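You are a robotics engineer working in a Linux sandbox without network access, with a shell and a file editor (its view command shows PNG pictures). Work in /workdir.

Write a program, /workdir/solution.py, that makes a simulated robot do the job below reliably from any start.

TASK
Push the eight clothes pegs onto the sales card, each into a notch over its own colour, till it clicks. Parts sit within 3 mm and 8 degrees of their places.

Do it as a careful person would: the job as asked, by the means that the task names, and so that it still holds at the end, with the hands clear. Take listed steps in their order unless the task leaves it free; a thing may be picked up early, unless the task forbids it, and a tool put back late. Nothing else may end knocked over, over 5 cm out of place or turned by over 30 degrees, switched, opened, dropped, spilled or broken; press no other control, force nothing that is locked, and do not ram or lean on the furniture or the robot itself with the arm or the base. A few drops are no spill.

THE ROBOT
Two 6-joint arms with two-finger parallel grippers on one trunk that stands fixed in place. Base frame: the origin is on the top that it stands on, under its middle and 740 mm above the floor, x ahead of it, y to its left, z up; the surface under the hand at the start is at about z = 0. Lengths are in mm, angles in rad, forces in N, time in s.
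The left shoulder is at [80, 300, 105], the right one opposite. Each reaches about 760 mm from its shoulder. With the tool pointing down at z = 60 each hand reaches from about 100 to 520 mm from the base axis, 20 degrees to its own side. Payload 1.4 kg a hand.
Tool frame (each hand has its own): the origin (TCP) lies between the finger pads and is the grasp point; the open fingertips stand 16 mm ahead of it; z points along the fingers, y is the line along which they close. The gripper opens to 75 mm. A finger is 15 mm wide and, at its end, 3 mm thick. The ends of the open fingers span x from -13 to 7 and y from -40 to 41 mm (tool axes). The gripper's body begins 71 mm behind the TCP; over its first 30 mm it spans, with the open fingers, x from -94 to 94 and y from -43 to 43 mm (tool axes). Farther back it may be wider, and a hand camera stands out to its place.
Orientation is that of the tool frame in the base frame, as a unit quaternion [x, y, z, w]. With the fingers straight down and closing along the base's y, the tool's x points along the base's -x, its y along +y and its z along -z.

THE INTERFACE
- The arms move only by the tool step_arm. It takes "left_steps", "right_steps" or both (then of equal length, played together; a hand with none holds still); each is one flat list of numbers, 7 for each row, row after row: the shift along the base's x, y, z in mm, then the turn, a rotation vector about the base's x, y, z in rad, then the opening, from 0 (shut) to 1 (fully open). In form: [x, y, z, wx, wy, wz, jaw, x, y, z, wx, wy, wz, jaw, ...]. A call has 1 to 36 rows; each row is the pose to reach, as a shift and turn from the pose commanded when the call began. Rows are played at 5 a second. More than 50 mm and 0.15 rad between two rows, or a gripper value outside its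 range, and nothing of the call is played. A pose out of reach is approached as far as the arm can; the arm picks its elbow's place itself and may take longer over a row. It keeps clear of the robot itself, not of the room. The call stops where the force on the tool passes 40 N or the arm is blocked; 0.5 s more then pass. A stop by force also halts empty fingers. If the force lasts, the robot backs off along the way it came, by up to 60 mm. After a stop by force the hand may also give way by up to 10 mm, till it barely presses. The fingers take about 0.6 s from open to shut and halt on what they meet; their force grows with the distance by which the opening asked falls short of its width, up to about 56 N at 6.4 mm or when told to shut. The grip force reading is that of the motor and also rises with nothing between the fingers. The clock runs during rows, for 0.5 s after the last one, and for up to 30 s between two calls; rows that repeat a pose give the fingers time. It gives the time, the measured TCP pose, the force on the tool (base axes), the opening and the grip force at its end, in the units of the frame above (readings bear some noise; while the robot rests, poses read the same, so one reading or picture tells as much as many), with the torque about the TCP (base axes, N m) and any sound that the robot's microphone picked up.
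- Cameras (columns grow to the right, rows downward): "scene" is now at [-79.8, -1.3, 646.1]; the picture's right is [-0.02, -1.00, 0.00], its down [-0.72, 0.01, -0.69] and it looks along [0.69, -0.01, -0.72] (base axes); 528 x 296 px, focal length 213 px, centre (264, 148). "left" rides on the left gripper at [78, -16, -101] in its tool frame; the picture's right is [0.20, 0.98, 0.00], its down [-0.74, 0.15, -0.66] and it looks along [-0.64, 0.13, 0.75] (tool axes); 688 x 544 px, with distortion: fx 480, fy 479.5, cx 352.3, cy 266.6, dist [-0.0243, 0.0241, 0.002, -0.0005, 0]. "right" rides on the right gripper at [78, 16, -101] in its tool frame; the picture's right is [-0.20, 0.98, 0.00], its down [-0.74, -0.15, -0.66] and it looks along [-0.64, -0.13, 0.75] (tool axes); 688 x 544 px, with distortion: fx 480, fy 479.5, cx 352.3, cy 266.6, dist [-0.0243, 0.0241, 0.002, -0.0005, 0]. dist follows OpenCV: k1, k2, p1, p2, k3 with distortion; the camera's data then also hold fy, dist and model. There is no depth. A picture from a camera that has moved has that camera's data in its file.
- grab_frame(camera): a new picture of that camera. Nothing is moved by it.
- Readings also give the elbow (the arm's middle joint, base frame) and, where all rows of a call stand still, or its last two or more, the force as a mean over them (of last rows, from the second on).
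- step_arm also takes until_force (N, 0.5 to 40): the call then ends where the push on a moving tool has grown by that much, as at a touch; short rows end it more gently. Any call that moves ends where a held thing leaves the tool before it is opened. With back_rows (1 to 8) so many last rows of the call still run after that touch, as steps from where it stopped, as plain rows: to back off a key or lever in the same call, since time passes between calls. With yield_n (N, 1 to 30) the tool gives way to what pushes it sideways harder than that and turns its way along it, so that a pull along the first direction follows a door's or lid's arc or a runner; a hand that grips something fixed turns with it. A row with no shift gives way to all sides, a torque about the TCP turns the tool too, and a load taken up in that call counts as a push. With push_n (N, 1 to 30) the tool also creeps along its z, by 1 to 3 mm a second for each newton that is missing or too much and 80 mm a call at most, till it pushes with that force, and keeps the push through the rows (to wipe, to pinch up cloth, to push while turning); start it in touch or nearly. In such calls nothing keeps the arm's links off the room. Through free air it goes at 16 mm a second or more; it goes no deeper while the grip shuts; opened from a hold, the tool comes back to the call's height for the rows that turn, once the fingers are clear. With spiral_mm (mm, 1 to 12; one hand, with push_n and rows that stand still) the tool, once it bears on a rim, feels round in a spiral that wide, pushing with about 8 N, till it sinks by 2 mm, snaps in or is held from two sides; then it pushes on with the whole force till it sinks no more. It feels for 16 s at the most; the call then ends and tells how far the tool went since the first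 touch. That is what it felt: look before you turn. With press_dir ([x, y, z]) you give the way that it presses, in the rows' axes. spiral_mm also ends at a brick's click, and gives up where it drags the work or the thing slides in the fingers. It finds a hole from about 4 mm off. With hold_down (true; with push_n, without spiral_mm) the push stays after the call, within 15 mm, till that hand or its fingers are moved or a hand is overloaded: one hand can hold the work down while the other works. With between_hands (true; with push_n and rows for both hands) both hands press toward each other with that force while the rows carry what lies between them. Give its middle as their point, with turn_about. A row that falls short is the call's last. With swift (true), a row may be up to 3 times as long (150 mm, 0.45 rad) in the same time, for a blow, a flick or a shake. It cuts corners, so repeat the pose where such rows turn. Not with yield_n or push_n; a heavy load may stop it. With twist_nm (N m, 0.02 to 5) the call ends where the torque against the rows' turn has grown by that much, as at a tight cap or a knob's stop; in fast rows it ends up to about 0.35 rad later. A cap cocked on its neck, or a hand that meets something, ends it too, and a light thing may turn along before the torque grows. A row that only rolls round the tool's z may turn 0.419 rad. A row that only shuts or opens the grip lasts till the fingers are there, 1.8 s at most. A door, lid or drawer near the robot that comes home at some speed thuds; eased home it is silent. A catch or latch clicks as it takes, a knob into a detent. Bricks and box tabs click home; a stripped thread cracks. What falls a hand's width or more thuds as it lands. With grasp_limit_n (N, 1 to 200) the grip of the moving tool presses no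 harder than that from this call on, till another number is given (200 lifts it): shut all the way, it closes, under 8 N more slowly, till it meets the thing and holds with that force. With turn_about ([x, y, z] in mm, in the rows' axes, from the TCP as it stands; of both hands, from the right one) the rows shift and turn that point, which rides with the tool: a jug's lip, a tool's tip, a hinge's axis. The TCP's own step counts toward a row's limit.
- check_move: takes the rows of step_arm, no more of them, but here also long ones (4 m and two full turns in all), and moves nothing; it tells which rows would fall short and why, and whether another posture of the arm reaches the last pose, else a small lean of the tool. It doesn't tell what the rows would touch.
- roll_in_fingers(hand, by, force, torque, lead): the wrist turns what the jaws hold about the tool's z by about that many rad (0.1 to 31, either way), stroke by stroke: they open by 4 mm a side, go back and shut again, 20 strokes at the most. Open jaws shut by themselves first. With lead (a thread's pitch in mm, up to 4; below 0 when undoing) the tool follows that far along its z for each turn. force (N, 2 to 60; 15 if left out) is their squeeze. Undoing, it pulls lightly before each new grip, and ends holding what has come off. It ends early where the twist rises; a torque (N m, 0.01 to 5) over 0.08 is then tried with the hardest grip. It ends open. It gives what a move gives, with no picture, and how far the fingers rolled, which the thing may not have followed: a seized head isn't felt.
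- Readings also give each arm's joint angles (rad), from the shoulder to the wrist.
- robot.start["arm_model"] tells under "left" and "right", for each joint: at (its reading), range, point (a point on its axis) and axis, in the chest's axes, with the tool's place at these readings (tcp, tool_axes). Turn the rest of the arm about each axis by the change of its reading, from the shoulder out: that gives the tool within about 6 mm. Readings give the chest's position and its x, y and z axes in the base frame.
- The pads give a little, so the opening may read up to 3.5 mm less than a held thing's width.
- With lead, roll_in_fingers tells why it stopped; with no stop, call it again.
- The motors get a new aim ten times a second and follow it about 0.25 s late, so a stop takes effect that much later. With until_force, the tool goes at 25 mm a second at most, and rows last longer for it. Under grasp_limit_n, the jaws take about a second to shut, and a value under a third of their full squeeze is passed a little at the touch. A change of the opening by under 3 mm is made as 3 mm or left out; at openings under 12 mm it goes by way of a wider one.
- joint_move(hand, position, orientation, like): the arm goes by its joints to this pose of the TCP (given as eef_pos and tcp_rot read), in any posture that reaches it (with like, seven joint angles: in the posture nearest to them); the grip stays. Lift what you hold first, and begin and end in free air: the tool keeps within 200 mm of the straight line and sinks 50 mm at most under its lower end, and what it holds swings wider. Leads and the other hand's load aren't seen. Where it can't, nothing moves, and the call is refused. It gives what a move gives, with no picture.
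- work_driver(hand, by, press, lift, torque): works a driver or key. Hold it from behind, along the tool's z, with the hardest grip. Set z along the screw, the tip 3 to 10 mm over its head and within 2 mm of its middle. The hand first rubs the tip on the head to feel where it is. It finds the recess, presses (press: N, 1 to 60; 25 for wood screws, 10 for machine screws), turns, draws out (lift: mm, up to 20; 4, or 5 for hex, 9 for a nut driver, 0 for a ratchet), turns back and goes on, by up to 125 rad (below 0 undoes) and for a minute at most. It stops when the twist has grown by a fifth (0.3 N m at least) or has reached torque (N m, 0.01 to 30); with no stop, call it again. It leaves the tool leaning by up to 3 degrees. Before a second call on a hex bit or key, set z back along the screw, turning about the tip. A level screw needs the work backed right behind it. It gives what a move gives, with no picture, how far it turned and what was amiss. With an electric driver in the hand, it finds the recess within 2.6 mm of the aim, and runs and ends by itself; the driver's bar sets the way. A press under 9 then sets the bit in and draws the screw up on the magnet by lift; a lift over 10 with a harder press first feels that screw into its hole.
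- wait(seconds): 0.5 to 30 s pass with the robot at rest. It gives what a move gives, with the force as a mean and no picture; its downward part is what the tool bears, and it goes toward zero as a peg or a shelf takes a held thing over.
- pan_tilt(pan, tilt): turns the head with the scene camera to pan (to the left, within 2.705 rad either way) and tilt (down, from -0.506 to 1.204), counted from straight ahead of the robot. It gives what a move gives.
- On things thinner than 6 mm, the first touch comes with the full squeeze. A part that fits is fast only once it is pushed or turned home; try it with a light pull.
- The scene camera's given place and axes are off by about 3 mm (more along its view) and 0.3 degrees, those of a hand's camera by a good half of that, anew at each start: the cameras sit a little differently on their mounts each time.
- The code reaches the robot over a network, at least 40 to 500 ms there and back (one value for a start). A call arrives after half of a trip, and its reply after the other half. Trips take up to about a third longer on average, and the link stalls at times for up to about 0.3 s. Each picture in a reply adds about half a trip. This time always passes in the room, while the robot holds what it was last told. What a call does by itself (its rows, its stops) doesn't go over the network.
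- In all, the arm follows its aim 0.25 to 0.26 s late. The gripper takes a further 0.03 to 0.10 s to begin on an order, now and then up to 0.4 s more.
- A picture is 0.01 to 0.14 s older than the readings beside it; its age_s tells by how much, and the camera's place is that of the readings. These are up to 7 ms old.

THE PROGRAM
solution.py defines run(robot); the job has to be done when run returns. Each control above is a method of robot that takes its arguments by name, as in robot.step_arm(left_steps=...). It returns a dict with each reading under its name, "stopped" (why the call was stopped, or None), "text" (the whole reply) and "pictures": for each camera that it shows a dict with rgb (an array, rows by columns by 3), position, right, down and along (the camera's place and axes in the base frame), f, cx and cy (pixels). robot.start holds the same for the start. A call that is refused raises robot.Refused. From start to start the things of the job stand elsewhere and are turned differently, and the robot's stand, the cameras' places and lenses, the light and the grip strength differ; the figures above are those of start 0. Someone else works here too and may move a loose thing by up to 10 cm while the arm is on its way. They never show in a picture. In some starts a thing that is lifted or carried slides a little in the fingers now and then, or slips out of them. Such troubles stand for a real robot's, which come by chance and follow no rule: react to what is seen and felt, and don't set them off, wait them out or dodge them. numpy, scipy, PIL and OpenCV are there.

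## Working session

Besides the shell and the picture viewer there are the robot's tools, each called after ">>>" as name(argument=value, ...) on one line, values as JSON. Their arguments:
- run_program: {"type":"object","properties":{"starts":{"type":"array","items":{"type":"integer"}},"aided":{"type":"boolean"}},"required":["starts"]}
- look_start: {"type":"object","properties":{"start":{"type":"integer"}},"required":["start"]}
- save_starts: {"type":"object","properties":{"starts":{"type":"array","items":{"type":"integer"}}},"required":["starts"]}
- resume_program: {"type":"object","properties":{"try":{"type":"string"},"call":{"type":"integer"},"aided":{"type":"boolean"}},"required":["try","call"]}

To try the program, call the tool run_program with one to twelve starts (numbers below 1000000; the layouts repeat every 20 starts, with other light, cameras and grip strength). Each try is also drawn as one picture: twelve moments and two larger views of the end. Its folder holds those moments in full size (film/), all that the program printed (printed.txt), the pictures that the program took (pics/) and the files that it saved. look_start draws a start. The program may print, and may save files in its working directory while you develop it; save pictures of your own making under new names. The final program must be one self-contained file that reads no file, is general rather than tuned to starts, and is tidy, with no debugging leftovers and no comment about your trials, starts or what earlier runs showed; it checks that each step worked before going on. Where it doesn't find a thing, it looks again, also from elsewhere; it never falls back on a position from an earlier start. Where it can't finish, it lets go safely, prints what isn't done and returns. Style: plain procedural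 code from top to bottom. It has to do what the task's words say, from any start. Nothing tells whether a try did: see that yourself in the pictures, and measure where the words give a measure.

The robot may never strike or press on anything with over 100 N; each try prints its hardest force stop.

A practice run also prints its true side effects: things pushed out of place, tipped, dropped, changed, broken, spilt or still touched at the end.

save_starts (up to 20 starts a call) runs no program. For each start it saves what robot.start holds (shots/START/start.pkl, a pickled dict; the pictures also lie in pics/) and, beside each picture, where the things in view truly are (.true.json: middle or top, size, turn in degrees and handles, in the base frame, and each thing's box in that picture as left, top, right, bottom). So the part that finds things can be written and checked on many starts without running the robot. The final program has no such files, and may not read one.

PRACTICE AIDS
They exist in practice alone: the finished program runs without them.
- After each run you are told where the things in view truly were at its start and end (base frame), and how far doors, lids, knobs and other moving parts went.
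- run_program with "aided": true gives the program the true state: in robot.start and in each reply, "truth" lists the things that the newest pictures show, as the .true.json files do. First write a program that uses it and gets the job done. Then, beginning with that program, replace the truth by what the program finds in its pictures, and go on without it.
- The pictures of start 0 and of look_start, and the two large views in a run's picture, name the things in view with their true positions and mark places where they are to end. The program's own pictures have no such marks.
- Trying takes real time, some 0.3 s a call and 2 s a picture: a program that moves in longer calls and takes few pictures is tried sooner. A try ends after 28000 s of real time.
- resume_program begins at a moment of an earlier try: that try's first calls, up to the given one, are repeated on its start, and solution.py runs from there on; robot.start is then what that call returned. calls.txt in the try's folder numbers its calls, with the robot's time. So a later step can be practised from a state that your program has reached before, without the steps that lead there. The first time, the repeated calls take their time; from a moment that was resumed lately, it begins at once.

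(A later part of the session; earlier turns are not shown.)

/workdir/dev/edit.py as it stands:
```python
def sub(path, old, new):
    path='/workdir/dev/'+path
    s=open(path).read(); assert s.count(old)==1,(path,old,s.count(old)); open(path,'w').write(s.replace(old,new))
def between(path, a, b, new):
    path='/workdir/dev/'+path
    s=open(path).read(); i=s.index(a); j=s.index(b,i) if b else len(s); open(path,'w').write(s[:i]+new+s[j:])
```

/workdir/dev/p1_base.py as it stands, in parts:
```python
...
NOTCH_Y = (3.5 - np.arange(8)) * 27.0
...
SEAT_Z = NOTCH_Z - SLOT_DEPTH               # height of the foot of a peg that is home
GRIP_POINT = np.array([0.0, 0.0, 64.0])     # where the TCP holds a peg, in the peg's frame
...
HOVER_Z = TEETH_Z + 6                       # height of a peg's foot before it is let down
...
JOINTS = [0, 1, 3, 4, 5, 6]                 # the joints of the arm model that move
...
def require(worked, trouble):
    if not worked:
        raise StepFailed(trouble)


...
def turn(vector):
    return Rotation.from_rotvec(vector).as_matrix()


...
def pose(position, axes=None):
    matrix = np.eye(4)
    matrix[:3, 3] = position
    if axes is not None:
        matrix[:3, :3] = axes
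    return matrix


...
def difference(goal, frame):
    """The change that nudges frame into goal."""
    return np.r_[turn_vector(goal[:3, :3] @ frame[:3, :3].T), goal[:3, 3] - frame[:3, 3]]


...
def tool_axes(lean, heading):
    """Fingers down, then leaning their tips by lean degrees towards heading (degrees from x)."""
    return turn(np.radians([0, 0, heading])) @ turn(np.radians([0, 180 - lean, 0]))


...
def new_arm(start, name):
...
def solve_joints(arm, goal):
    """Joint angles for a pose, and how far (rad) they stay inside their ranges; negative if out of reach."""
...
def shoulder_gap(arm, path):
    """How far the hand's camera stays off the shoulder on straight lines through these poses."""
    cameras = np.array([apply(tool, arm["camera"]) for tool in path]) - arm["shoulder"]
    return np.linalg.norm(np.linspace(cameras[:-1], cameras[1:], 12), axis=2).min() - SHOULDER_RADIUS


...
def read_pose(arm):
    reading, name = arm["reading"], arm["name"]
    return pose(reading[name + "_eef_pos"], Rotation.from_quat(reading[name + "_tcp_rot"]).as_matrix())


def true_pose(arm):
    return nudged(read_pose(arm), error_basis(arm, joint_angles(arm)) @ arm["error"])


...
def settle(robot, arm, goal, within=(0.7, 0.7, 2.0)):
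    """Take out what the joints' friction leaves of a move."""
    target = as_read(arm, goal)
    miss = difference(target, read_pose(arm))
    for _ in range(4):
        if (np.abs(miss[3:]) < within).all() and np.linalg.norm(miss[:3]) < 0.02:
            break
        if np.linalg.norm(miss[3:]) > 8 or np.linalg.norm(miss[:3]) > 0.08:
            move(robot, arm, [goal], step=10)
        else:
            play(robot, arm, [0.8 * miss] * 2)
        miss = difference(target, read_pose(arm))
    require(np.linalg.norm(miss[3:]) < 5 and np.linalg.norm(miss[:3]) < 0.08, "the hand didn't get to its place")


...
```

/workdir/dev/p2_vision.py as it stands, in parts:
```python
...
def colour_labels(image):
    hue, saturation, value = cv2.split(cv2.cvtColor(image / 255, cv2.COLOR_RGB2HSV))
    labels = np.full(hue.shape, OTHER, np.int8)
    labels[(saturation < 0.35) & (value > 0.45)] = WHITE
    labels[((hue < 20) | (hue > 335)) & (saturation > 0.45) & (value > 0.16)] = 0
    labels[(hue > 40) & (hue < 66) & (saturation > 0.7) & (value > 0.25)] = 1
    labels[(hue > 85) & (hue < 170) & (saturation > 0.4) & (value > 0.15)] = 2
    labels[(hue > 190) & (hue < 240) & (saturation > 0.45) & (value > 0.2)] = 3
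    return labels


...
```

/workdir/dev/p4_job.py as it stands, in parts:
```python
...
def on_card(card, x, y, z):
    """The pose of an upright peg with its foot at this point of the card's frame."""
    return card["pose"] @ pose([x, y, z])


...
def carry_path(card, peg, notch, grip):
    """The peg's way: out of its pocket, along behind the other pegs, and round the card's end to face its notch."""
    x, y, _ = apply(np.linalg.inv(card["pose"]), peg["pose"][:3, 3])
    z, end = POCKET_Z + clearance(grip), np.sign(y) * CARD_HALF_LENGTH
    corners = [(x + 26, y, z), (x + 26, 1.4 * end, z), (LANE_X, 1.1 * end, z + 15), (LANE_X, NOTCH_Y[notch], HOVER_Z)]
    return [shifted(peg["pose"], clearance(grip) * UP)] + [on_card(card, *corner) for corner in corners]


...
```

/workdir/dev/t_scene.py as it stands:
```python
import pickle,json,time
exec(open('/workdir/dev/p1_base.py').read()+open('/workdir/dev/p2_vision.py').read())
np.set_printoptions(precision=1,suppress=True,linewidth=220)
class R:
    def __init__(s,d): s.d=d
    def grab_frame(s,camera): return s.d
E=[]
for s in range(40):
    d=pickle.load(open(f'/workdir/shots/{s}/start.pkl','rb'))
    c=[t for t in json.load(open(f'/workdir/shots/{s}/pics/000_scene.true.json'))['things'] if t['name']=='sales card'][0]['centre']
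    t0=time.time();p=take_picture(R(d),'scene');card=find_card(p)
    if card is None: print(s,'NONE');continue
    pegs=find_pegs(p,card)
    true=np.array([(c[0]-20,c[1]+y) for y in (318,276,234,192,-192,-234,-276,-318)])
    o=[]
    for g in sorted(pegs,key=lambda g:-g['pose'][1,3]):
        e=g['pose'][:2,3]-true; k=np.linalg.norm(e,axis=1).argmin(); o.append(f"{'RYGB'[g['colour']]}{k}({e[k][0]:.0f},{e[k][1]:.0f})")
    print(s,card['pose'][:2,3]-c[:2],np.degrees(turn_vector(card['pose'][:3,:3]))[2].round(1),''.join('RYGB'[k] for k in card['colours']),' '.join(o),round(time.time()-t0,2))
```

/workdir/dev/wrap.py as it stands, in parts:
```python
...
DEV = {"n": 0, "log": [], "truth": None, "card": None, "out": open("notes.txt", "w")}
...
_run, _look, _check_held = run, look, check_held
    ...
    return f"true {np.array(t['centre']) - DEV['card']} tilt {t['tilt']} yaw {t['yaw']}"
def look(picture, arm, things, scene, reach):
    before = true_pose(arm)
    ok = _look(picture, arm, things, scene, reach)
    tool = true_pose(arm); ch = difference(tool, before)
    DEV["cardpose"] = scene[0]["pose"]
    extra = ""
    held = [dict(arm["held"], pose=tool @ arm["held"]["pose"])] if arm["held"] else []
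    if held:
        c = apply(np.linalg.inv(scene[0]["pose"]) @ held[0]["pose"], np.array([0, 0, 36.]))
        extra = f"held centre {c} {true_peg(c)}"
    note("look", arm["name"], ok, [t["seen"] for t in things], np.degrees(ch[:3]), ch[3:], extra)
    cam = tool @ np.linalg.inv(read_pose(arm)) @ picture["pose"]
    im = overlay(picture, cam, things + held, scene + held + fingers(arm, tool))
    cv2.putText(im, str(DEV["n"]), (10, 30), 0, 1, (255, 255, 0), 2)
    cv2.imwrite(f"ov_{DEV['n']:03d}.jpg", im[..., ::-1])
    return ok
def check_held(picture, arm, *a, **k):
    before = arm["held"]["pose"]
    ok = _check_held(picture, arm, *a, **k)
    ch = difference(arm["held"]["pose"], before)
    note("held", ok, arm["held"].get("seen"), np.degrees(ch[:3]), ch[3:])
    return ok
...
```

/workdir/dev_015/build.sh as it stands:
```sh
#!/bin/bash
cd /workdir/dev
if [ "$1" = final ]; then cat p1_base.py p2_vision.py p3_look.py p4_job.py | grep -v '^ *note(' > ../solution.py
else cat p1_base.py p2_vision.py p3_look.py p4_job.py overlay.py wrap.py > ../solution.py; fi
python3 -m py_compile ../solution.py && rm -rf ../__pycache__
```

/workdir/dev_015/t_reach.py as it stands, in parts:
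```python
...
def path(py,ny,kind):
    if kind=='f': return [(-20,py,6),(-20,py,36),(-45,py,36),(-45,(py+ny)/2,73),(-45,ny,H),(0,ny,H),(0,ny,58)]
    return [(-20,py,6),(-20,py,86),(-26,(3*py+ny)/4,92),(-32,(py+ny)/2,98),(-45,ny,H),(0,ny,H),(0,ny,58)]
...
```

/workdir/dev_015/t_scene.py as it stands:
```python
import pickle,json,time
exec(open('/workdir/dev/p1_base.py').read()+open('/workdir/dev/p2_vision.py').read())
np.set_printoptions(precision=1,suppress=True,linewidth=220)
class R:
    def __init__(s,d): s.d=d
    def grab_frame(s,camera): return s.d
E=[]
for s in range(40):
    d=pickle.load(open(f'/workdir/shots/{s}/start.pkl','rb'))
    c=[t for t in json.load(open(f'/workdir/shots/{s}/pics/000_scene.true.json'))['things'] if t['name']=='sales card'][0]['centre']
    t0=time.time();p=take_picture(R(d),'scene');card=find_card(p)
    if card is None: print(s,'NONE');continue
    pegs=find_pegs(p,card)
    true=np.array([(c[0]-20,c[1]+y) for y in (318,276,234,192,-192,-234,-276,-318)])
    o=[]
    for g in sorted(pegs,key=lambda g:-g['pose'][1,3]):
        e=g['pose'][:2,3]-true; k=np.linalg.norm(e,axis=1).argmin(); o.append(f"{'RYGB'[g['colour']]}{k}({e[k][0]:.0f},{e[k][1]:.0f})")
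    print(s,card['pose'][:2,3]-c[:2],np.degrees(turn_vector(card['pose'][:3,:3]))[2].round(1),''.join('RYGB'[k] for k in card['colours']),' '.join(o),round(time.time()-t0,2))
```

```bash
cd /workdir; python3 - <<'E'
import cv2,numpy as np
a=[cv2.imread(f) for f in ('runs/017_start29/ov_122.jpg','runs/017_start34/ov_008.jpg','runs/017_start34/ov_011.jpg','runs/017_start28/ov_307.jpg')]
cv2.imwrite('/tmp/g.png',np.vstack([np.hstack(a[:2]),np.hstack(a[2:])]))
E
awk -F'[][]' '$2>=40' runs/017_start22/notes.txt | grep -v push | cut -c1-200; tail -8 runs/017_start22/calls.txt | cut -c1-300; grep "=====" runs/017_start29/notes.txt
```

```text
[41] look right True [(47, 50)] [-0.1 -0.1 -0.2] [ 0.6 -0.6 -0.3] 
[41] seated (36, 36) [-0.3  0.3 -0. ] [ 0.1  0.2 -0.1]
[41] ===== 7 left [193.8 137.8   6. ] B 30.0
[44] look left True [(56, 61)] [ 4.5 -2.4 -2.7] [16.6 16.9 -9.9] 
[47] look left True [(46, 70), (31, 46), (0, 0), (16, 17)] [-0.6 -0.  -0. ] [ 2.6 -1.4  2.3] 
[49] look left True [(33, 45), (16, 40), (11, 12), (45, 68)] [-0.1  0.3 -0. ] [1.5 0.4 0.2] 
[52] gripped 15.1 [-0.  -0.  -0.   0.2  0.1 -0.4]
[54] held True (70, 89) [-0.2  0.4  0.8] [ 0.2 -0.1 -1. ]
[56] held True (73, 87) [-0.3 -0.9 -0.5] [-0.9  0.3  0.7]
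[56] look left True [(19, 20)] [ 0.1  0.  -0.1] [-0.1  0.2 -0.2] held centre [-43.5 -94.5 149.6] true [-44. -95. 150.] tilt 1 yaw -90.0
[58] held True (75, 89) [0.1 0.3 0.3] [ 0.2 -0.2 -0.3]
[58] look left False [(15, 17)] [0. 0. 0.] [0. 0. 0.] held centre [-21.8 -95.6 145.5] true [-25. -96. 146.] tilt 1 yaw -90.0
[60] held True (76, 90) [-0.  -0.1 -0.4] [ 0.1 -0.3  0.5]
[60] look left False [(7, 11)] [0. 0. 0.] [0. 0. 0.] held centre [  0.4 -95.1 145.4] true [ -4. -95. 145.] tilt 1 yaw -90.0
[60] hover miss [-0.8 -0.6 -0.6]
[60] enter 1
[66] unload missed [  1.5 -95.7  96.4] [-0.2, 0.6, -1.8]
[72] FAILED the hand didn't get to its place
65 119.6 s step_arm
66 121.6 s step_arm
67 123.2 s step_arm
68 124.3 s step_arm
69 125.4 s step_arm
70 126.6 s step_arm
71 127.7 s step_arm
72 128.8 s step_arm
[6] ===== 0 right [ 190.2 -336.4    6. ] B 10.0
[41] ===== 7 left [190.5 140.5   6. ] B 30.0
[80] ===== 1 right [ 184.7 -371.8    6. ] B 6.0
[119] ===== 6 right [ 187.5 -292.2    6. ] B 14.0
```

View /tmp/g.png

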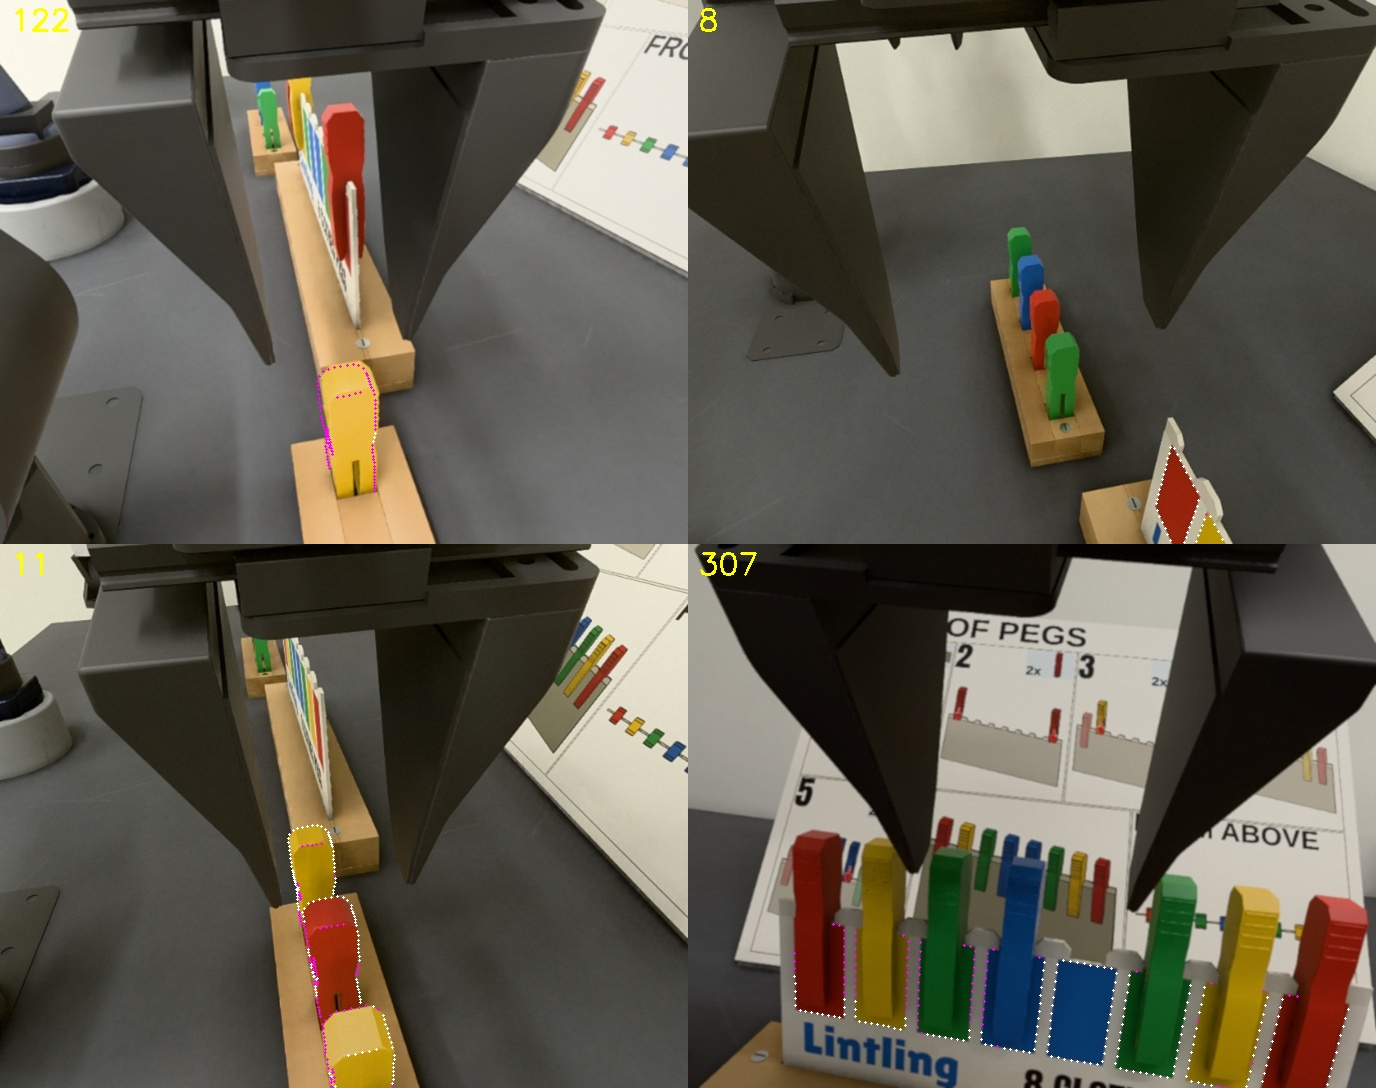

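```bash
cd /workdir; cat > dev/t_lab.py <<'E'
import sys,glob,json
def note(*a):pass
exec(''.join(open(f'/workdir/dev/{n}.py').read() for n in ('p1_base','p2_vision')))
pal=np.array([(255,0,0),(255,255,0),(0,200,0),(0,0,255),(255,255,255),(0,0,0),(60,60,60)],np.uint8)
def show(f,box):
    im=cv2.imread(f)[::-1,::-1,::-1].astype(np.float32).copy()
    lab=colour_labels(cv2.GaussianBlur(im,(0,0),0.7))
    x0,y0,x1,y1=box
    return cv2.resize(np.hstack([im[y0:y1,x0:x1].astype(np.uint8),pal[lab[y0:y1,x0:x1]]]),None,fx=2,fy=2,interpolation=cv2.INTER_NEAREST),im
if __name__=='__main__':
    a,ia=show(sorted(glob.glob('runs/017_start29/pics/*_right.png'))[-1],(270,270,420,544))
    b,ib=show(sorted(glob.glob('runs/017_start34/pics/*_right.png'))[-1],(270,270,420,544))
    cv2.imwrite('/tmp/g.png',np.hstack([a,b])[...,::-1])
    hsv=cv2.cvtColor(cv2.blur(ia,(3,3))/255,cv2.COLOR_RGB2HSV)
    for n,p in (('top',(380,347)),('face',(420,350)),('low',(470,340)),('wood',(520,350)),('wood2',(460,310)),('holder',(330,345)),('holderend',(375,395))): print(n,hsv[p].round(2),ia[p])
E
python3 dev/t_lab.py
```

```text
top [42.97  0.62  0.93] [237. 195.  89.]
face [42.07  0.71  0.93] [237. 186.  70.]
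low [43.56  0.82  0.91] [232. 180.  42.]
wood [32.35  0.49  0.89] [229. 177. 116.]
wood2 [33.33  0.47  0.88] [224. 178. 119.]
holder [34.45  0.5   0.69] [177. 140.  89.]
holderend [34.83  0.56  0.56] [144. 110.  63.]
```

View /tmp/g.png

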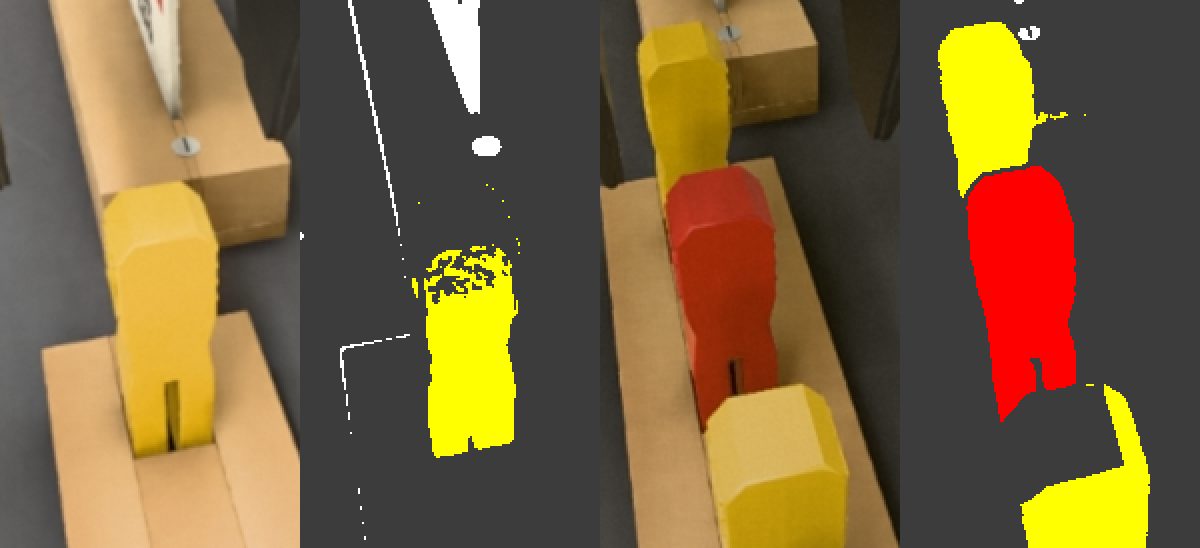

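```bash
cd /workdir; cat > dev/t_hist.py <<'E'
import glob,cv2,numpy as np
tiles=[]
for d in sorted(glob.glob('runs/017_*'))+sorted(glob.glob('runs/016_*')):
    for cam in ('left','right'):
        fs=sorted(glob.glob(f'{d}/pics/*_{cam}.png'))[1:]
        if not fs: continue
        H=np.zeros((100,100)); greys=[]
        for f in fs[::2]:
            im=cv2.GaussianBlur(cv2.imread(f)[...,::-1].astype(np.float32),(0,0),0.7)/255
            h,s,v=cv2.split(cv2.cvtColor(im,cv2.COLOR_RGB2HSV))
            m=(v>0.3)
            H+=np.histogram2d(s[m],h[m],100,[[0,1],[20,70]])[0]
            w=im[(s<0.25)&(v>0.6)]
            if len(w)>500: greys.append(np.median(w,0))
        g=np.mean(greys,0); g/=g[1]
        t=cv2.applyColorMap(np.uint8(np.clip(np.log1p(H)/9,0,1)*255),cv2.COLORMAP_JET)[::-1]
        t=cv2.resize(t,(240,200),interpolation=cv2.INTER_NEAREST)
        cv2.rectangle(t,(96,0),(220,60),(255,255,255),1)
        cv2.putText(t,f'{d[14:]}{cam[0]} {g[0]:.2f} {g[2]:.2f}',(3,195),0,0.5,(255,255,255),1)
        tiles.append(t)
while len(tiles)%6: tiles.append(tiles[0]*0)
cv2.imwrite('/tmp/g.png',np.vstack([np.hstack(tiles[i:i+6]) for i in range(0,len(tiles),6)]))
E
python3 dev/t_hist.py
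```

```text
(no output)
```

View /tmp/g.png

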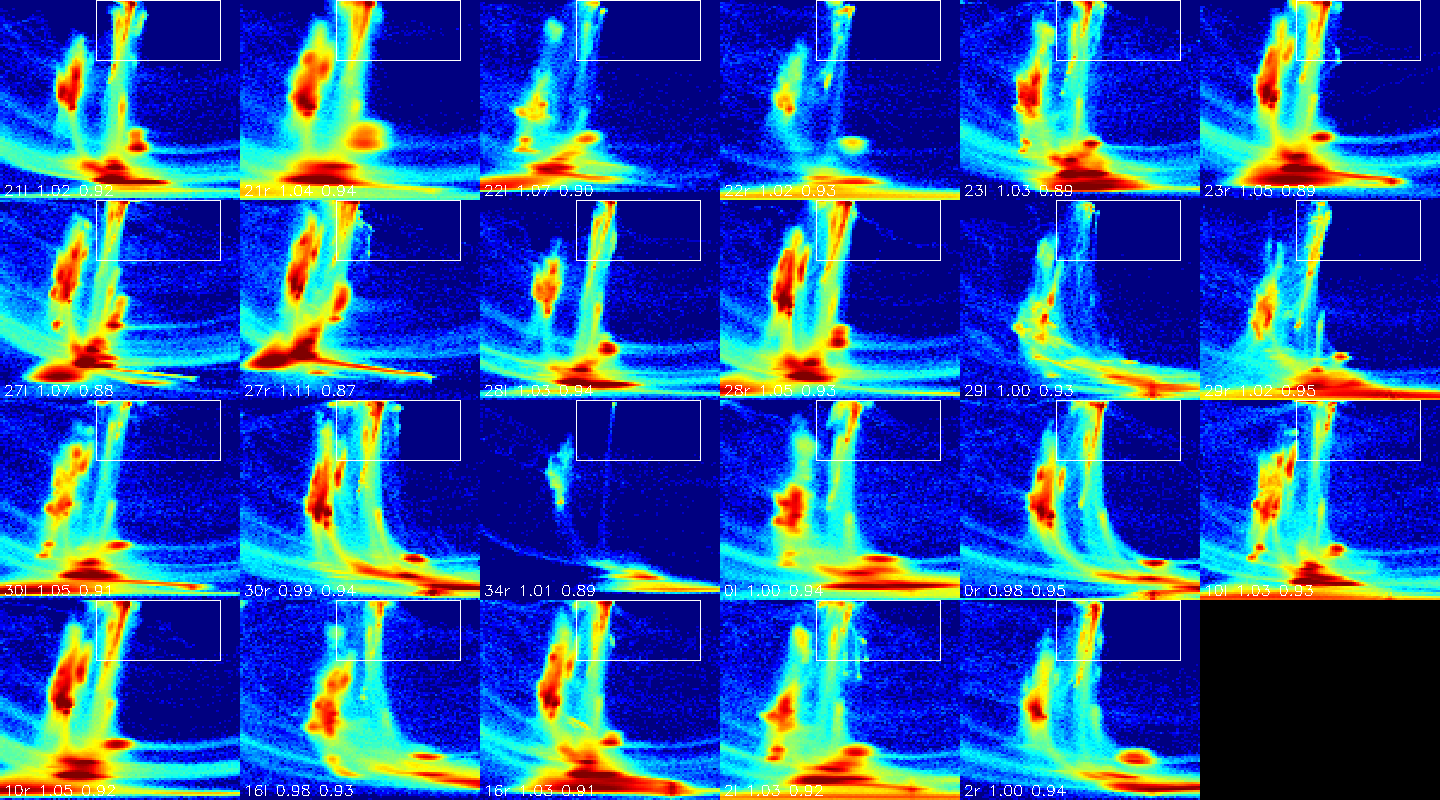

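```bash
cd /workdir/dev; python3 - <<'E'
from edit import *
sub('p2_vision.py','''    labels[(hue > 40) & (hue < 66) & (saturation > 0.7) & (value > 0.25)] = 1
''','''    # Yellow is told from the racks' wood by a few degrees of hue, whatever the camera's colour cast.
    tint = hue - 8 * (saturation - 0.6)
    wood = tint[(np.abs(tint - 33) < 6) & (np.abs(saturation - 0.55) < 0.15) & (value > 0.3)]
    limit = np.median(np.r_[wood, np.full(300, 34.5)]) + 5
    labels[(tint > limit) & (hue < 66) & (saturation > 0.55) & (value > 0.25)] = 1
''')
sub('p1_base.py','''        miss = difference(target, read_pose(arm))
    require(''','''        miss = difference(target, read_pose(arm))
        note("settle", np.degrees(miss[:3]), miss[3:])
    require(''')
sub('wrap.py','''    before = true_pose(arm)
    ok = _look(''','''    before = true_pose(arm)
    keep(("look", picture, arm, things, scene, reach))
    ok = _look(''')
sub('wrap.py','''    before = arm["held"]["pose"]
''','''    before = arm["held"]["pose"]
    keep(("held", picture, arm))
''')
sub('wrap.py','''def look(picture''','''def keep(what):
    kind, picture, arm, *rest = what
    small = {k: v for k, v in picture.items() if k not in ("rgb", "image", "labels")}
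    small["jpg"] = cv2.imencode(".jpg", np.asarray(picture["rgb"]), [cv2.IMWRITE_JPEG_QUALITY, 97, cv2.IMWRITE_JPEG_SAMPLING_FACTOR, cv2.IMWRITE_JPEG_SAMPLING_FACTOR_444])[1]
    arm = dict(arm, reading={k: v for k, v in arm["reading"].items() if k not in ("pictures", "truth")})
    pickle.dump((small, arm, *rest, DEV["truth"]), open(f"in_{DEV['n']:03d}_{kind}.pkl", "wb"))
def look(picture''')
E
cd ..; python3 dev/t_lab.py >/dev/null; dev/build.sh; python3 dev/t_scene.py 2>&1 | tail -4 | cut -c1-200
```

```text
36 [-0.4 -0.2] -0.2 RYGBBGYR B1(3,3) R2(3,3) G3(1,2) Y4(-1,-2) R5(0,-3) Y6(-1,-4) B7(-0,-4) 0.09
37 [-1.4  1.4] -0.1 RYGBBGYR G0(-0,4) B1(1,3) R2(0,2) G3(-1,2) Y4(-1,-1) R5(-1,-1) 0.09
38 [1.  2.7] 0.2 RYGBBGYR G0(2,4) B1(2,3) R2(2,4) G3(0,3) Y4(3,2) R5(3,1) 0.1
39 [ 3.9 -0.7] -0.1 RYGBBGYR G0(5,-0) B1(6,1) R2(6,1) G3(4,-1) Y4(3,-1) R5(4,-1) Y6(1,-2) 0.06
```

View /tmp/g.png

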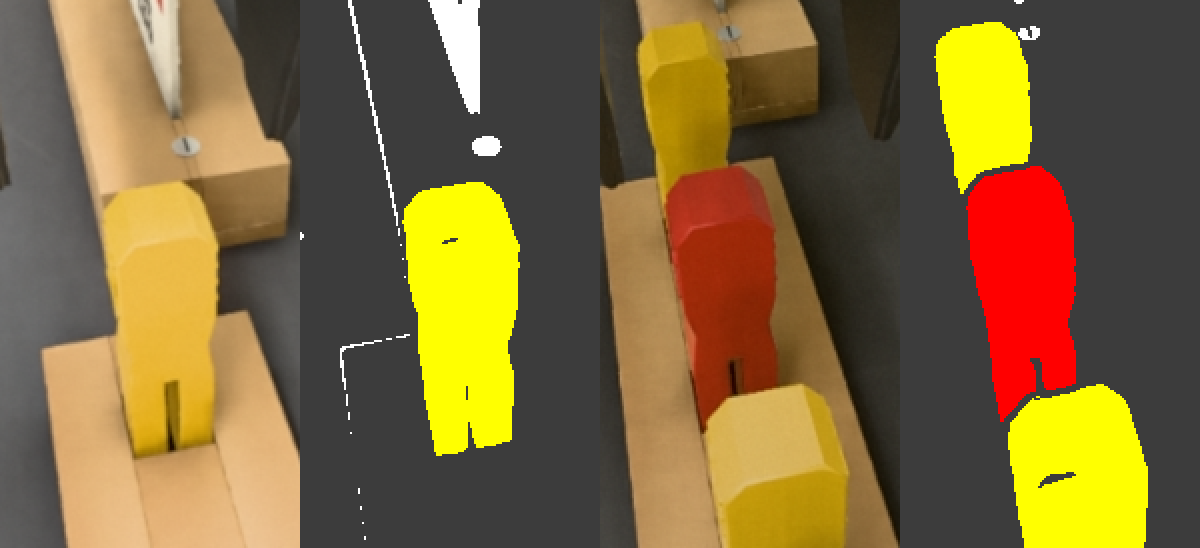

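```bash
cd /workdir; python3 dev/t_scene.py 2>&1 > /tmp/scene.txt; grep -c RYGBBGYR /tmp/scene.txt; grep -E '\([-0-9]{3,},|,[-0-9]{3,}\)|\([0-9]{2},|,[0-9]{2}\)|None' /tmp/scene.txt | cut -c1-170 | head
```

```text
40
1 [5.9 0.2] 0.2 RYGBBGYR G0(7,2) B1(7,2) R2(6,2) G3(7,1) Y4(7,-3) R5(9,-3) Y6(9,-6) B7(11,-7) 0.09
3 [5.9 3.3] 0.6 RYGBBGYR G0(4,3) B1(6,4) R2(4,3) G3(4,3) Y4(6,2) R5(8,3) Y6(8,0) B7(12,-3) 0.09
7 [8.  4.8] -0.1 RYGBBGYR G0(9,9) B1(11,9) R2(10,8) G3(9,7) Y4(9,2) R5(10,2) Y6(7,0) B7(10,-3) 0.09
9 [5.1 4. ] -0.3 RYGBBGYR G0(9,13) B1(10,11) R2(8,9) G3(6,8) Y4(7,-0) R5(6,0) Y6(8,-9) 0.08
12 [6.5 1.2] -0.2 RYGBBGYR G0(10,8) B1(12,7) R2(10,6) G3(10,5) Y4(7,-2) R5(8,-3) Y6(4,-4) 0.08
14 [5.1 5.7] 0.1 RYGBBGYR G0(5,11) B1(5,10) R2(6,10) G3(6,9) Y4(8,2) R5(6,2) 0.09
15 [ 1.3 -0.8] -0.1 RYGBBGYR G0(3,0) B1(5,1) R2(5,0) G3(5,0) Y4(4,-3) R5(5,-3) Y6(8,-10) 0.09
16 [6.  0.3] -0.3 RYGBBGYR B1(8,6) R2(9,6) G3(8,5) Y4(9,-5) R5(9,-6) Y6(7,-9) B7(8,-9) Y7(-13,-338) 0.09
23 [ 2.6 -2.7] 0.1 RYGBBGYR G0(6,2) B1(6,1) R2(8,1) G3(7,1) Y4(8,-10) R5(7,-7) Y6(7,-13) B7(6,-12) 0.09
26 [ 2.4 -0.3] -0.2 RYGBBGYR G0(6,7) B1(6,5) R2(7,5) G3(5,4) Y4(5,-5) R5(6,-6) Y6(5,-10) 0.09
```

>>> run_program(starts=[22,34,29], aided=true)

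```text
start 22: the program ran to its end; ended at 533 s after 318 calls; force stops 0; side effects: none; picture: runs/018_start22/film.png
truly, at the start (base frame, mm): clothes peg middle [190.0, 134.0, 42.0], turned -90.0 degrees; clothes peg middle [190.0, -292.0, 42.0], turned -90.0 degrees; clothes peg middle [190.0, 218.0, 42.0], turned -90.0 degrees; clothes peg middle [190.0, 176.0, 42.0], turned -90.0 degrees; clothes peg middle [190.0, 92.0, 42.0], turned -90.0 degrees; clothes peg middle [190.0, -376.0, 42.0], turned -90.0 degrees; clothes peg middle [190.0, -334.0, 42.0], turned -90.0 degrees; leaflet middle [403.0, -240.0, 133.0], turned -81.0 degrees; sales card middle [210.0, -100.0, 55.0], turned -90.0 degrees; sales card carton middle [580.0, -620.0, 70.0], turned -93.0 degrees
truly, at the end (base frame, mm): clothes peg middle [212.0, -195.0, 97.0], turned -90.0 degrees; clothes peg middle [212.0, -167.0, 97.0], turned -90.0 degrees; clothes peg middle [212.0, -59.0, 98.0], turned -91.0 degrees; clothes peg middle [212.0, -87.0, 97.0], turned -91.0 degrees; clothes peg middle [212.0, -114.0, 97.0], turned -90.0 degrees; clothes peg middle [212.0, -140.0, 97.0], turned -90.0 degrees; clothes peg middle [212.0, -33.0, 97.0], turned -90.0 degrees; clothes peg middle [212.0, -6.0, 97.0], turned -90.0 degrees; leaflet middle [403.0, -240.0, 133.0], turned -81.0 degrees; sales card middle [211.0, -100.0, 55.0], turned -90.0 degrees; sales card carton middle [580.0, -620.0, 70.0], turned -93.0 degrees

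start 34: the program ran to its end; ended at 140 s after 80 calls; force stops 1, the hardest at 44 N; side effects: red peg is still touched; picture: runs/018_start34/film.png
truly, at the start (base frame, mm): clothes peg middle [240.0, 134.0, 42.0], turned -90.0 degrees; clothes peg middle [240.0, -292.0, 42.0], turned -90.0 degrees; clothes peg middle [240.0, 218.0, 42.0], turned -90.0 degrees; clothes peg middle [240.0, 176.0, 42.0], turned -90.0 degrees; clothes peg middle [240.0, 92.0, 42.0], turned -90.0 degrees; clothes peg middle [240.0, -376.0, 42.0], turned -90.0 degrees; clothes peg middle [240.0, -334.0, 42.0], turned -90.0 degrees; leaflet middle [515.0, -131.0, 133.0], turned -93.0 degrees; sales card middle [260.0, -100.0, 55.0], turned -90.0 degrees; sales card carton middle [630.0, -620.0, 70.0], turned -93.0 degrees
truly, at the end (base frame, mm): clothes peg middle [254.0, -193.0, 142.0], turned -90.0 degrees; clothes peg middle [240.0, -292.0, 42.0], turned -90.0 degrees; clothes peg middle [240.0, -418.0, 42.0], turned -90.0 degrees; clothes peg middle [240.0, -376.0, 42.0], turned -90.0 degrees; clothes peg middle [260.0, -4.0, 97.0], turned -90.0 degrees; sales card middle [260.0, -100.0, 55.0], turned -90.0 degrees; leaflet middle [515.0, -131.0, 133.0], turned -93.0 degrees
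notch 7 the hand didn't get to its place

start 29: the program ran to its end; ended at 457 s after 305 calls; force stops 0; side effects: none; picture: runs/018_start29/film.png
truly, at the start (base frame, mm): clothes peg middle [190.0, 134.0, 42.0], turned -90.0 degrees; clothes peg middle [190.0, -292.0, 42.0], turned -90.0 degrees; clothes peg middle [190.0, 218.0, 42.0], turned -90.0 degrees; clothes peg middle [190.0, 176.0, 42.0], turned -90.0 degrees; clothes peg middle [190.0, 92.0, 42.0], turned -90.0 degrees; clothes peg middle [190.0, -376.0, 42.0], turned -90.0 degrees; clothes peg middle [190.0, -334.0, 42.0], turned -90.0 degrees; leaflet middle [492.0, 7.0, 133.0], turned -78.0 degrees; sales card carton middle [580.0, -620.0, 70.0], turned -93.0 degrees; sales card middle [210.0, -100.0, 55.0], turned -90.0 degrees
truly, at the end (base frame, mm): clothes peg middle [212.0, -195.0, 97.0], turned -90.0 degrees; clothes peg middle [212.0, -167.0, 97.0], turned -90.0 degrees; clothes peg middle [212.0, -59.0, 97.0], turned -91.0 degrees; clothes peg middle [212.0, -114.0, 97.0], turned -90.0 degrees; clothes peg middle [212.0, -86.0, 97.0], turned -90.0 degrees; clothes peg middle [212.0, -141.0, 97.0], turned -90.0 degrees; clothes peg middle [212.0, -33.0, 97.0], turned -91.0 degrees; clothes peg middle [212.0, -6.0, 97.0], turned -90.0 degrees; sales card middle [211.0, -100.0, 55.0], turned -90.0 degrees; sales card carton middle [580.0, -620.0, 70.0], turned -93.0 degrees
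```

```bash
cd /workdir; awk -F'[][]' '$2>=8 && $2<=14 || $2>=44' runs/018_start34/notes.txt | cut -c1-190; grep -E "Y7\(-13" /tmp/scene.txt | wc -l; grep -E '[0-9]{3}' /tmp/scene.txt | cut -c1-200
```

```text
[8] look right True [(44, 42)] [ 1.6 -2.   0.8] [-3.3 11.8  2.2] 
[11] look right True [(62, 78), (47, 52), (55, 71), (0, 0)] [-1.3 -0.4  0.1] [ 3.4 -8.5  0.7] 
[13] look right True [(60, 71), (69, 77), (42, 62), (0, 0)] [0.2 0.4 0. ] [ 0.3 -0.3  0.6] 
[14] settle [-0.2 -0.5  0.2] [0.1 1.  0.4]
[44] push [ 0.  94.9 64.8] 2.0 [0.3, -0.15, 6.27]
[45] push [ 0.3 94.6 64.5] 4.9 [0.64, 0.88, 7.87]
[46] push [ 0.5 94.4 64.2] 7.7 [-0.49, -0.7, 9.93]
[47] push [ 0.5 94.2 63.8] 10.6 [0.43, 0.42, 13.53]
[48] push [ 0.4 94.1 63.5] 13.4 [-0.6, -0.72, 15.26]
[49] push [-0.4 94.5 63.4] 16.4 [-1.18, -2.28, 17.04]
[50] push [ 0.1 93.9 63.2] 19.3 [-0.95, -2.33, 20.49]
[51] push [-0.2 93.8 62.9] 22.2 [-1.21, -2.19, 22.3]
[52] push [-0.7 92.3 58.9] 23.4 [-0.81, -1.98, 24.24]
[53] step_arm STOPPED: stopped in row 4 (right hand): the force on the tool passed its limit at 44 N (the readings are from after the stop); the commanded pose is now the measured one ['hear
[53] push [-0.4 94.1 60.2] 26.9 [-1.08, -0.84, 25.76]
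[53] unload clicked [-0.4 94.1 60.2] [-0.2, 0.2, 2.5]
[57] look right True [(45, 45)] [-0.2 -0.2  0.1] [0.2 0.5 0.7] 
[57] seated (39, 39) [-0.4  0.3 -0. ] [ 0.   0.6 -0.6]
[57] ===== 7 left [247.5 140.8   6. ] B 34.0
[60] look left True [(21, 21)] [-1.2  0.1  2. ] [-4.  -5.7 -0.3] 
[63] look left True [(53, 65), (0, 0), (30, 39), (21, 23)] [-0.7 -1.  -0.4] [2.8 3.2 3.4] 
[65] look left True [(46, 63), (12, 20), (31, 52), (45, 66)] [0.3 0.  0.1] [-0.2  1.9  1.2] 
[66] settle [ 0.3 -0.2  0. ] [-0.2  0.  -1.2]
[67] gripped 15.1 [-0.   0.  -0.   0.2  0.1  1.2]
[69] held True (60, 84) [ 0.4 -0.1  0.1] [-0.5 -0.  -0.9]
[71] held True (70, 84) [-0.3 -0.5 -0.4] [-0.8 -0.1  0.2]
[71] look left False [(15, 15)] [0. 0. 0.] [0. 0. 0.] held centre [-43.  -92.9 150.2] true [-42. -95. 150.] tilt 1 yaw -90.0
[73] held True (71, 84) [0.1 0.6 0.1] [ 0.7 -0.3 -0.4]
[73] look left True [(31, 31)] [ 0.1  0.1 -0.2] [ 0.7 -1.9 -1.5] held centre [-71.4 -98.6 139.7] true [-71. -99. 140.] tilt 2 yaw -90.0
[75] held True (69, 84) [-0.1 -0.2 -0.1] [-0.2  0.2  0.1]
[75] look left False [(7, 8)] [0. 0. 0.] [0. 0. 0.] held centre [-19.7 -93.2 151.8] true [-21. -95. 154.] tilt 0 yaw -90.0
[76] step_arm STOPPED: None ["left hand out of reach, approached as far as the arm can: row 2 (row 2: the arm can't take that pose from this posture; short by 7.0 mm and 0.0 rad)"]
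[77] step_arm STOPPED: None ["left hand out of reach, approached as far as the arm can: row 1 (row 1: the arm can't take that pose from this posture; short by 5.0 mm and 0.0 rad)"]
[77] settle [ 0.4  0.4 -0.2] [12.4 -1.3 -2.1]
[78] step_arm STOPPED: None ["left hand out of reach, approached as far as the arm can: row 1 (row 1: the arm can't take that pose from this posture; short by 4.0 mm and 0.0 rad)"]
[78] settle [-0.6  0.   0.1] [ 9.  -3.6  5.1]
[79] step_arm STOPPED: None ["left hand out of reach, approached as far as the arm can: row 1 (row 1: the arm can't take that pose from this posture; short by 4.0 mm and 0.0 rad)"]
[79] settle [ 1.2  0.7 -0.1] [ 6.9 -1.6 -4.5]
[80] step_arm STOPPED: None ["left hand out of reach, approached as far as the arm can: row 1 (row 1: the arm can't take that pose from this posture; short by 6.0 mm and 0.017 rad)"]
[80] settle [-0.9 -0.3 -0. ] [ 6.9 -4.5  8.4]
[80] FAILED the hand didn't get to its place
1
16 [6.  0.3] -0.3 RYGBBGYR B1(8,6) R2(9,6) G3(8,5) Y4(9,-5) R5(9,-6) Y6(7,-9) B7(8,-9) Y7(-13,-338) 0.09
```

```bash
cd /workdir; cat > dev/t_opts.py <<'E'
import pickle,json,time,sys
def note(*a):pass
exec(''.join(open(f'/workdir/dev/{n}.py').read() for n in ('p1_base','p2_vision','p3_look','p4_job')))
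np.set_printoptions(precision=2,suppress=True,linewidth=200)
d=pickle.load(open(f'/workdir/shots/0/start.pkl','rb'))
arms=[new_arm(d,h) for h in ('left','right')]
low,high=np.array(arms[0]["model"]["range"])[JOINTS].T
def opt(cx,cy,py,n,arm,heading,leans):
    card={'pose':pose([cx,cy,0])}; peg={'pose':pose([cx-20,cy+py,6])}; o=[]
    for lean in leans:
        grip=pose(GRIP_POINT,tool_axes(lean,heading))
        way=[w@grip for w in [peg["pose"], *carry_path(card, peg, n, grip)]+[on_card(card, 0, NOTCH_Y[n], z) for z in (HOVER_Z, SEAT_Z)]]
        A=np.array([solve_joints(arm,w)[0] for w in way]); m=np.minimum(A-low,high-A); i,j=np.unravel_index(m.argmin(),m.shape)
        o.append(f"{lean}: {m.min():.2f}@p{i}j{j} hov{m[-2].min():.2f} el{A[:,2].max():.2f} g{shoulder_gap(arm,way):.0f}")
    print(cx,cy,py,n,arm['name'],heading,' | '.join(o))
L,R=arms
for cx,cy in ((260,-100),(210,-100)):
    opt(cx,cy,234,7,L,-90,(26,30,34)); opt(cx,cy,234,0,L,0,(14,18,22,26)); opt(cx,cy,234,0,L,-90,(14,18,22))
    opt(cx,cy,-234,7,R,0,(6,10,14,18,22)); opt(cx,cy,-234,7,R,90,(6,10,14,18,22))
opt(310,-150,234,0,L,0,(22,26,30)); opt(310,-100,276,3,L,0,(26,30,34)); opt(310,0,-192,1,R,0,(26,30,34)); opt(310,-150,276,3,L,-90,(22,26,30))
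E
python3 dev/t_opts.py; python3 - <<'E'
import cv2,sys
sys.path.insert(0,'/workdir/dev')
from t_lab import *
im=cv2.imread('/workdir/shots/16/pics/000_scene.png')[...,::-1].astype(np.float32)
j=json.load(open('/workdir/shots/16/pics/000_scene.json')); 
lab=colour_labels(cv2.GaussianBlur(im,(0,0),0.7))
cv2.imwrite('/tmp/g.png',cv2.resize(np.hstack([im.astype(np.uint8),pal[lab]])[...,::-1],None,fx=1.3,fy=1.3))
E
```

```text
260 -100 234 7 left -90 26: -0.09@p6j3 hov-0.09 el2.26 g77 | 30: -0.04@p6j2 hov-0.04 el2.30 g75 | 34: 0.23@p6j3 hov0.23 el2.34 g73
260 -100 234 0 left 0 14: 0.07@p6j3 hov0.07 el2.15 g120 | 18: 0.12@p5j3 hov0.12 el2.19 g117 | 22: 0.15@p5j3 hov0.17 el2.23 g114 | 26: 0.18@p5j3 hov0.22 el2.28 g112
260 -100 234 0 left -90 14: 0.15@p6j3 hov0.15 el2.14 g87 | 18: 0.24@p6j3 hov0.24 el2.18 g83 | 22: 0.32@p6j3 hov0.32 el2.22 g80
260 -100 -234 7 right 0 6: 0.07@p5j3 hov0.10 el2.25 g16 | 10: 0.11@p5j3 hov0.15 el2.30 g7 | 14: 0.15@p5j3 hov0.20 el2.35 g-1 | 18: 0.19@p5j3 hov0.26 el2.39 g-10 | 22: 0.22@p5j3 hov0.31 el2.44 g-17
260 -100 -234 7 right 90 6: 0.04@p5j3 hov0.06 el2.31 g86 | 10: 0.07@p5j3 hov0.08 el2.30 g82 | 14: 0.09@p5j3 hov0.11 el2.29 g79 | 18: 0.11@p5j3 hov0.12 el2.28 g75 | 22: 0.10@p1j3 hov0.14 el2.26 g72
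210 -100 234 7 left -90 26: -0.01@p6j3 hov-0.01 el2.38 g32 | 30: 0.18@p6j3 hov0.18 el2.42 g29 | 34: 0.41@p6j3 hov0.41 el2.46 g27
210 -100 234 0 left 0 14: 0.07@p5j3 hov0.08 el2.25 g111 | 18: 0.08@p5j3 hov0.11 el2.28 g109 | 22: 0.10@p5j3 hov0.15 el2.31 g107 | 26: 0.12@p5j3 hov0.18 el2.34 g106
210 -100 234 0 left -90 14: 0.20@p6j3 hov0.20 el2.26 g46 | 18: 0.28@p6j3 hov0.28 el2.30 g40 | 22: 0.36@p6j3 hov0.36 el2.34 g36
210 -100 -234 7 right 0 6: 0.01@p5j3 hov0.07 el2.39 g-14 | 10: 0.04@p5j3 hov0.11 el2.42 g-21 | 14: 0.06@p5j3 hov0.14 el2.45 g-29 | 18: 0.08@p5j3 hov0.18 el2.49 g-36 | 22: 0.10@p5j3 hov0.21 el2.52 g-43
210 -100 -234 7 right 90 6: 0.01@p5j3 hov0.04 el2.43 g55 | 10: 0.04@p5j3 hov0.07 el2.42 g50 | 14: 0.06@p1j3 hov0.09 el2.41 g45 | 18: 0.03@p1j3 hov0.10 el2.40 g41 | 22: -0.01@p1j3 hov0.12 el2.38 g36
310 -150 234 0 left 0 22: 0.03@p6j3 hov0.03 el1.98 g177 | 26: 0.11@p6j3 hov0.11 el2.04 g175 | 30: 0.17@p5j3 hov0.18 el2.09 g173
310 -100 276 3 left 0 26: -0.06@p6j3 hov-0.06 el2.27 g94 | 30: 0.05@p6j3 hov0.05 el2.32 g91 | 34: 0.13@p5j3 hov0.14 el2.38 g89
310 0 -192 1 right 0 26: 0.06@p6j3 hov0.06 el2.30 g81 | 30: 0.14@p5j3 hov0.14 el2.35 g78 | 34: 0.19@p5j3 hov0.22 el2.41 g76
310 -150 276 3 left -90 22: -0.05@p5j3 hov0.13 el2.06 g129 | 26: -0.14@p6j3 hov-0.14 el2.10 g127 | 30: 0.18@p6j3 hov0.18 el2.14 g125
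```

View /tmp/g.png

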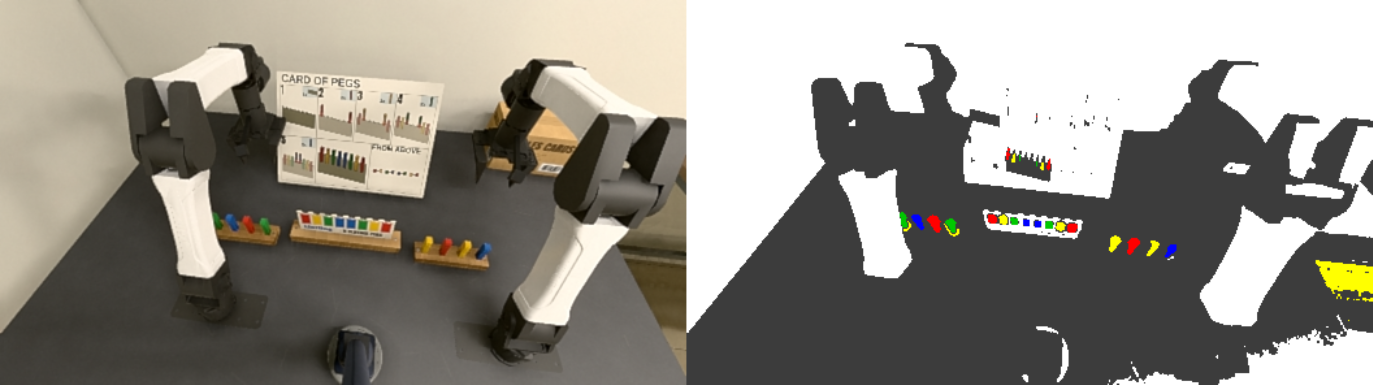

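```bash
cd /workdir; sed -i 's/el{A\[:,2\].max():.2f}/el{A[:,2].min():.2f}/' dev/t_opts.py; python3 dev/t_opts.py | sed -n '1p;6p;11,14p'; python3 - <<'E'
import pickle
def note(*a):pass
exec(''.join(open(f'/workdir/dev/{n}.py').read() for n in ('p1_base',)))
d=pickle.load(open(f'/workdir/shots/0/start.pkl','rb'))
arm=new_arm(d,'left'); m=arm['model']; P=np.array(m['point']); ax=np.array(m['axis'][3])
for e in np.arange(0,1.5,0.15):
    w=P[3]+turn(ax*(e-m['at'][3]))@(P[4]-P[3]); print(round(e,2),round(np.linalg.norm(w-P[1])),end='; ')
E
```

```text
260 -100 234 7 left -90 26: -0.09@p6j3 hov-0.09 el-0.05 g77 | 30: -0.04@p6j2 hov-0.04 el-0.01 g75 | 34: 0.23@p6j3 hov0.23 el0.39 g73
210 -100 234 7 left -90 26: -0.01@p6j3 hov-0.01 el0.17 g32 | 30: 0.18@p6j3 hov0.18 el0.43 g29 | 34: 0.41@p6j3 hov0.41 el0.77 g27
310 -150 234 0 left 0 22: 0.03@p6j3 hov0.03 el0.80 g177 | 26: 0.11@p6j3 hov0.11 el0.90 g175 | 30: 0.17@p5j3 hov0.18 el1.00 g173
310 -100 276 3 left 0 26: -0.06@p6j3 hov-0.06 el0.55 g94 | 30: 0.05@p6j3 hov0.05 el0.71 g91 | 34: 0.13@p5j3 hov0.14 el0.83 g89
310 0 -192 1 right 0 26: 0.06@p6j3 hov0.06 el0.80 g81 | 30: 0.14@p5j3 hov0.14 el0.90 g78 | 34: 0.19@p5j3 hov0.22 el1.00 g76
310 -150 276 3 left -90 22: -0.05@p5j3 hov0.13 el0.31 g129 | 26: -0.14@p6j3 hov-0.14 el-0.00 g127 | 30: 0.18@p6j3 hov0.18 el0.54 g125
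0.0 512; 0.15 516; 0.3 516; 0.45 513; 0.6 508; 0.75 500; 0.9 488; 1.05 475; 1.2 458; 1.35 439; 
```

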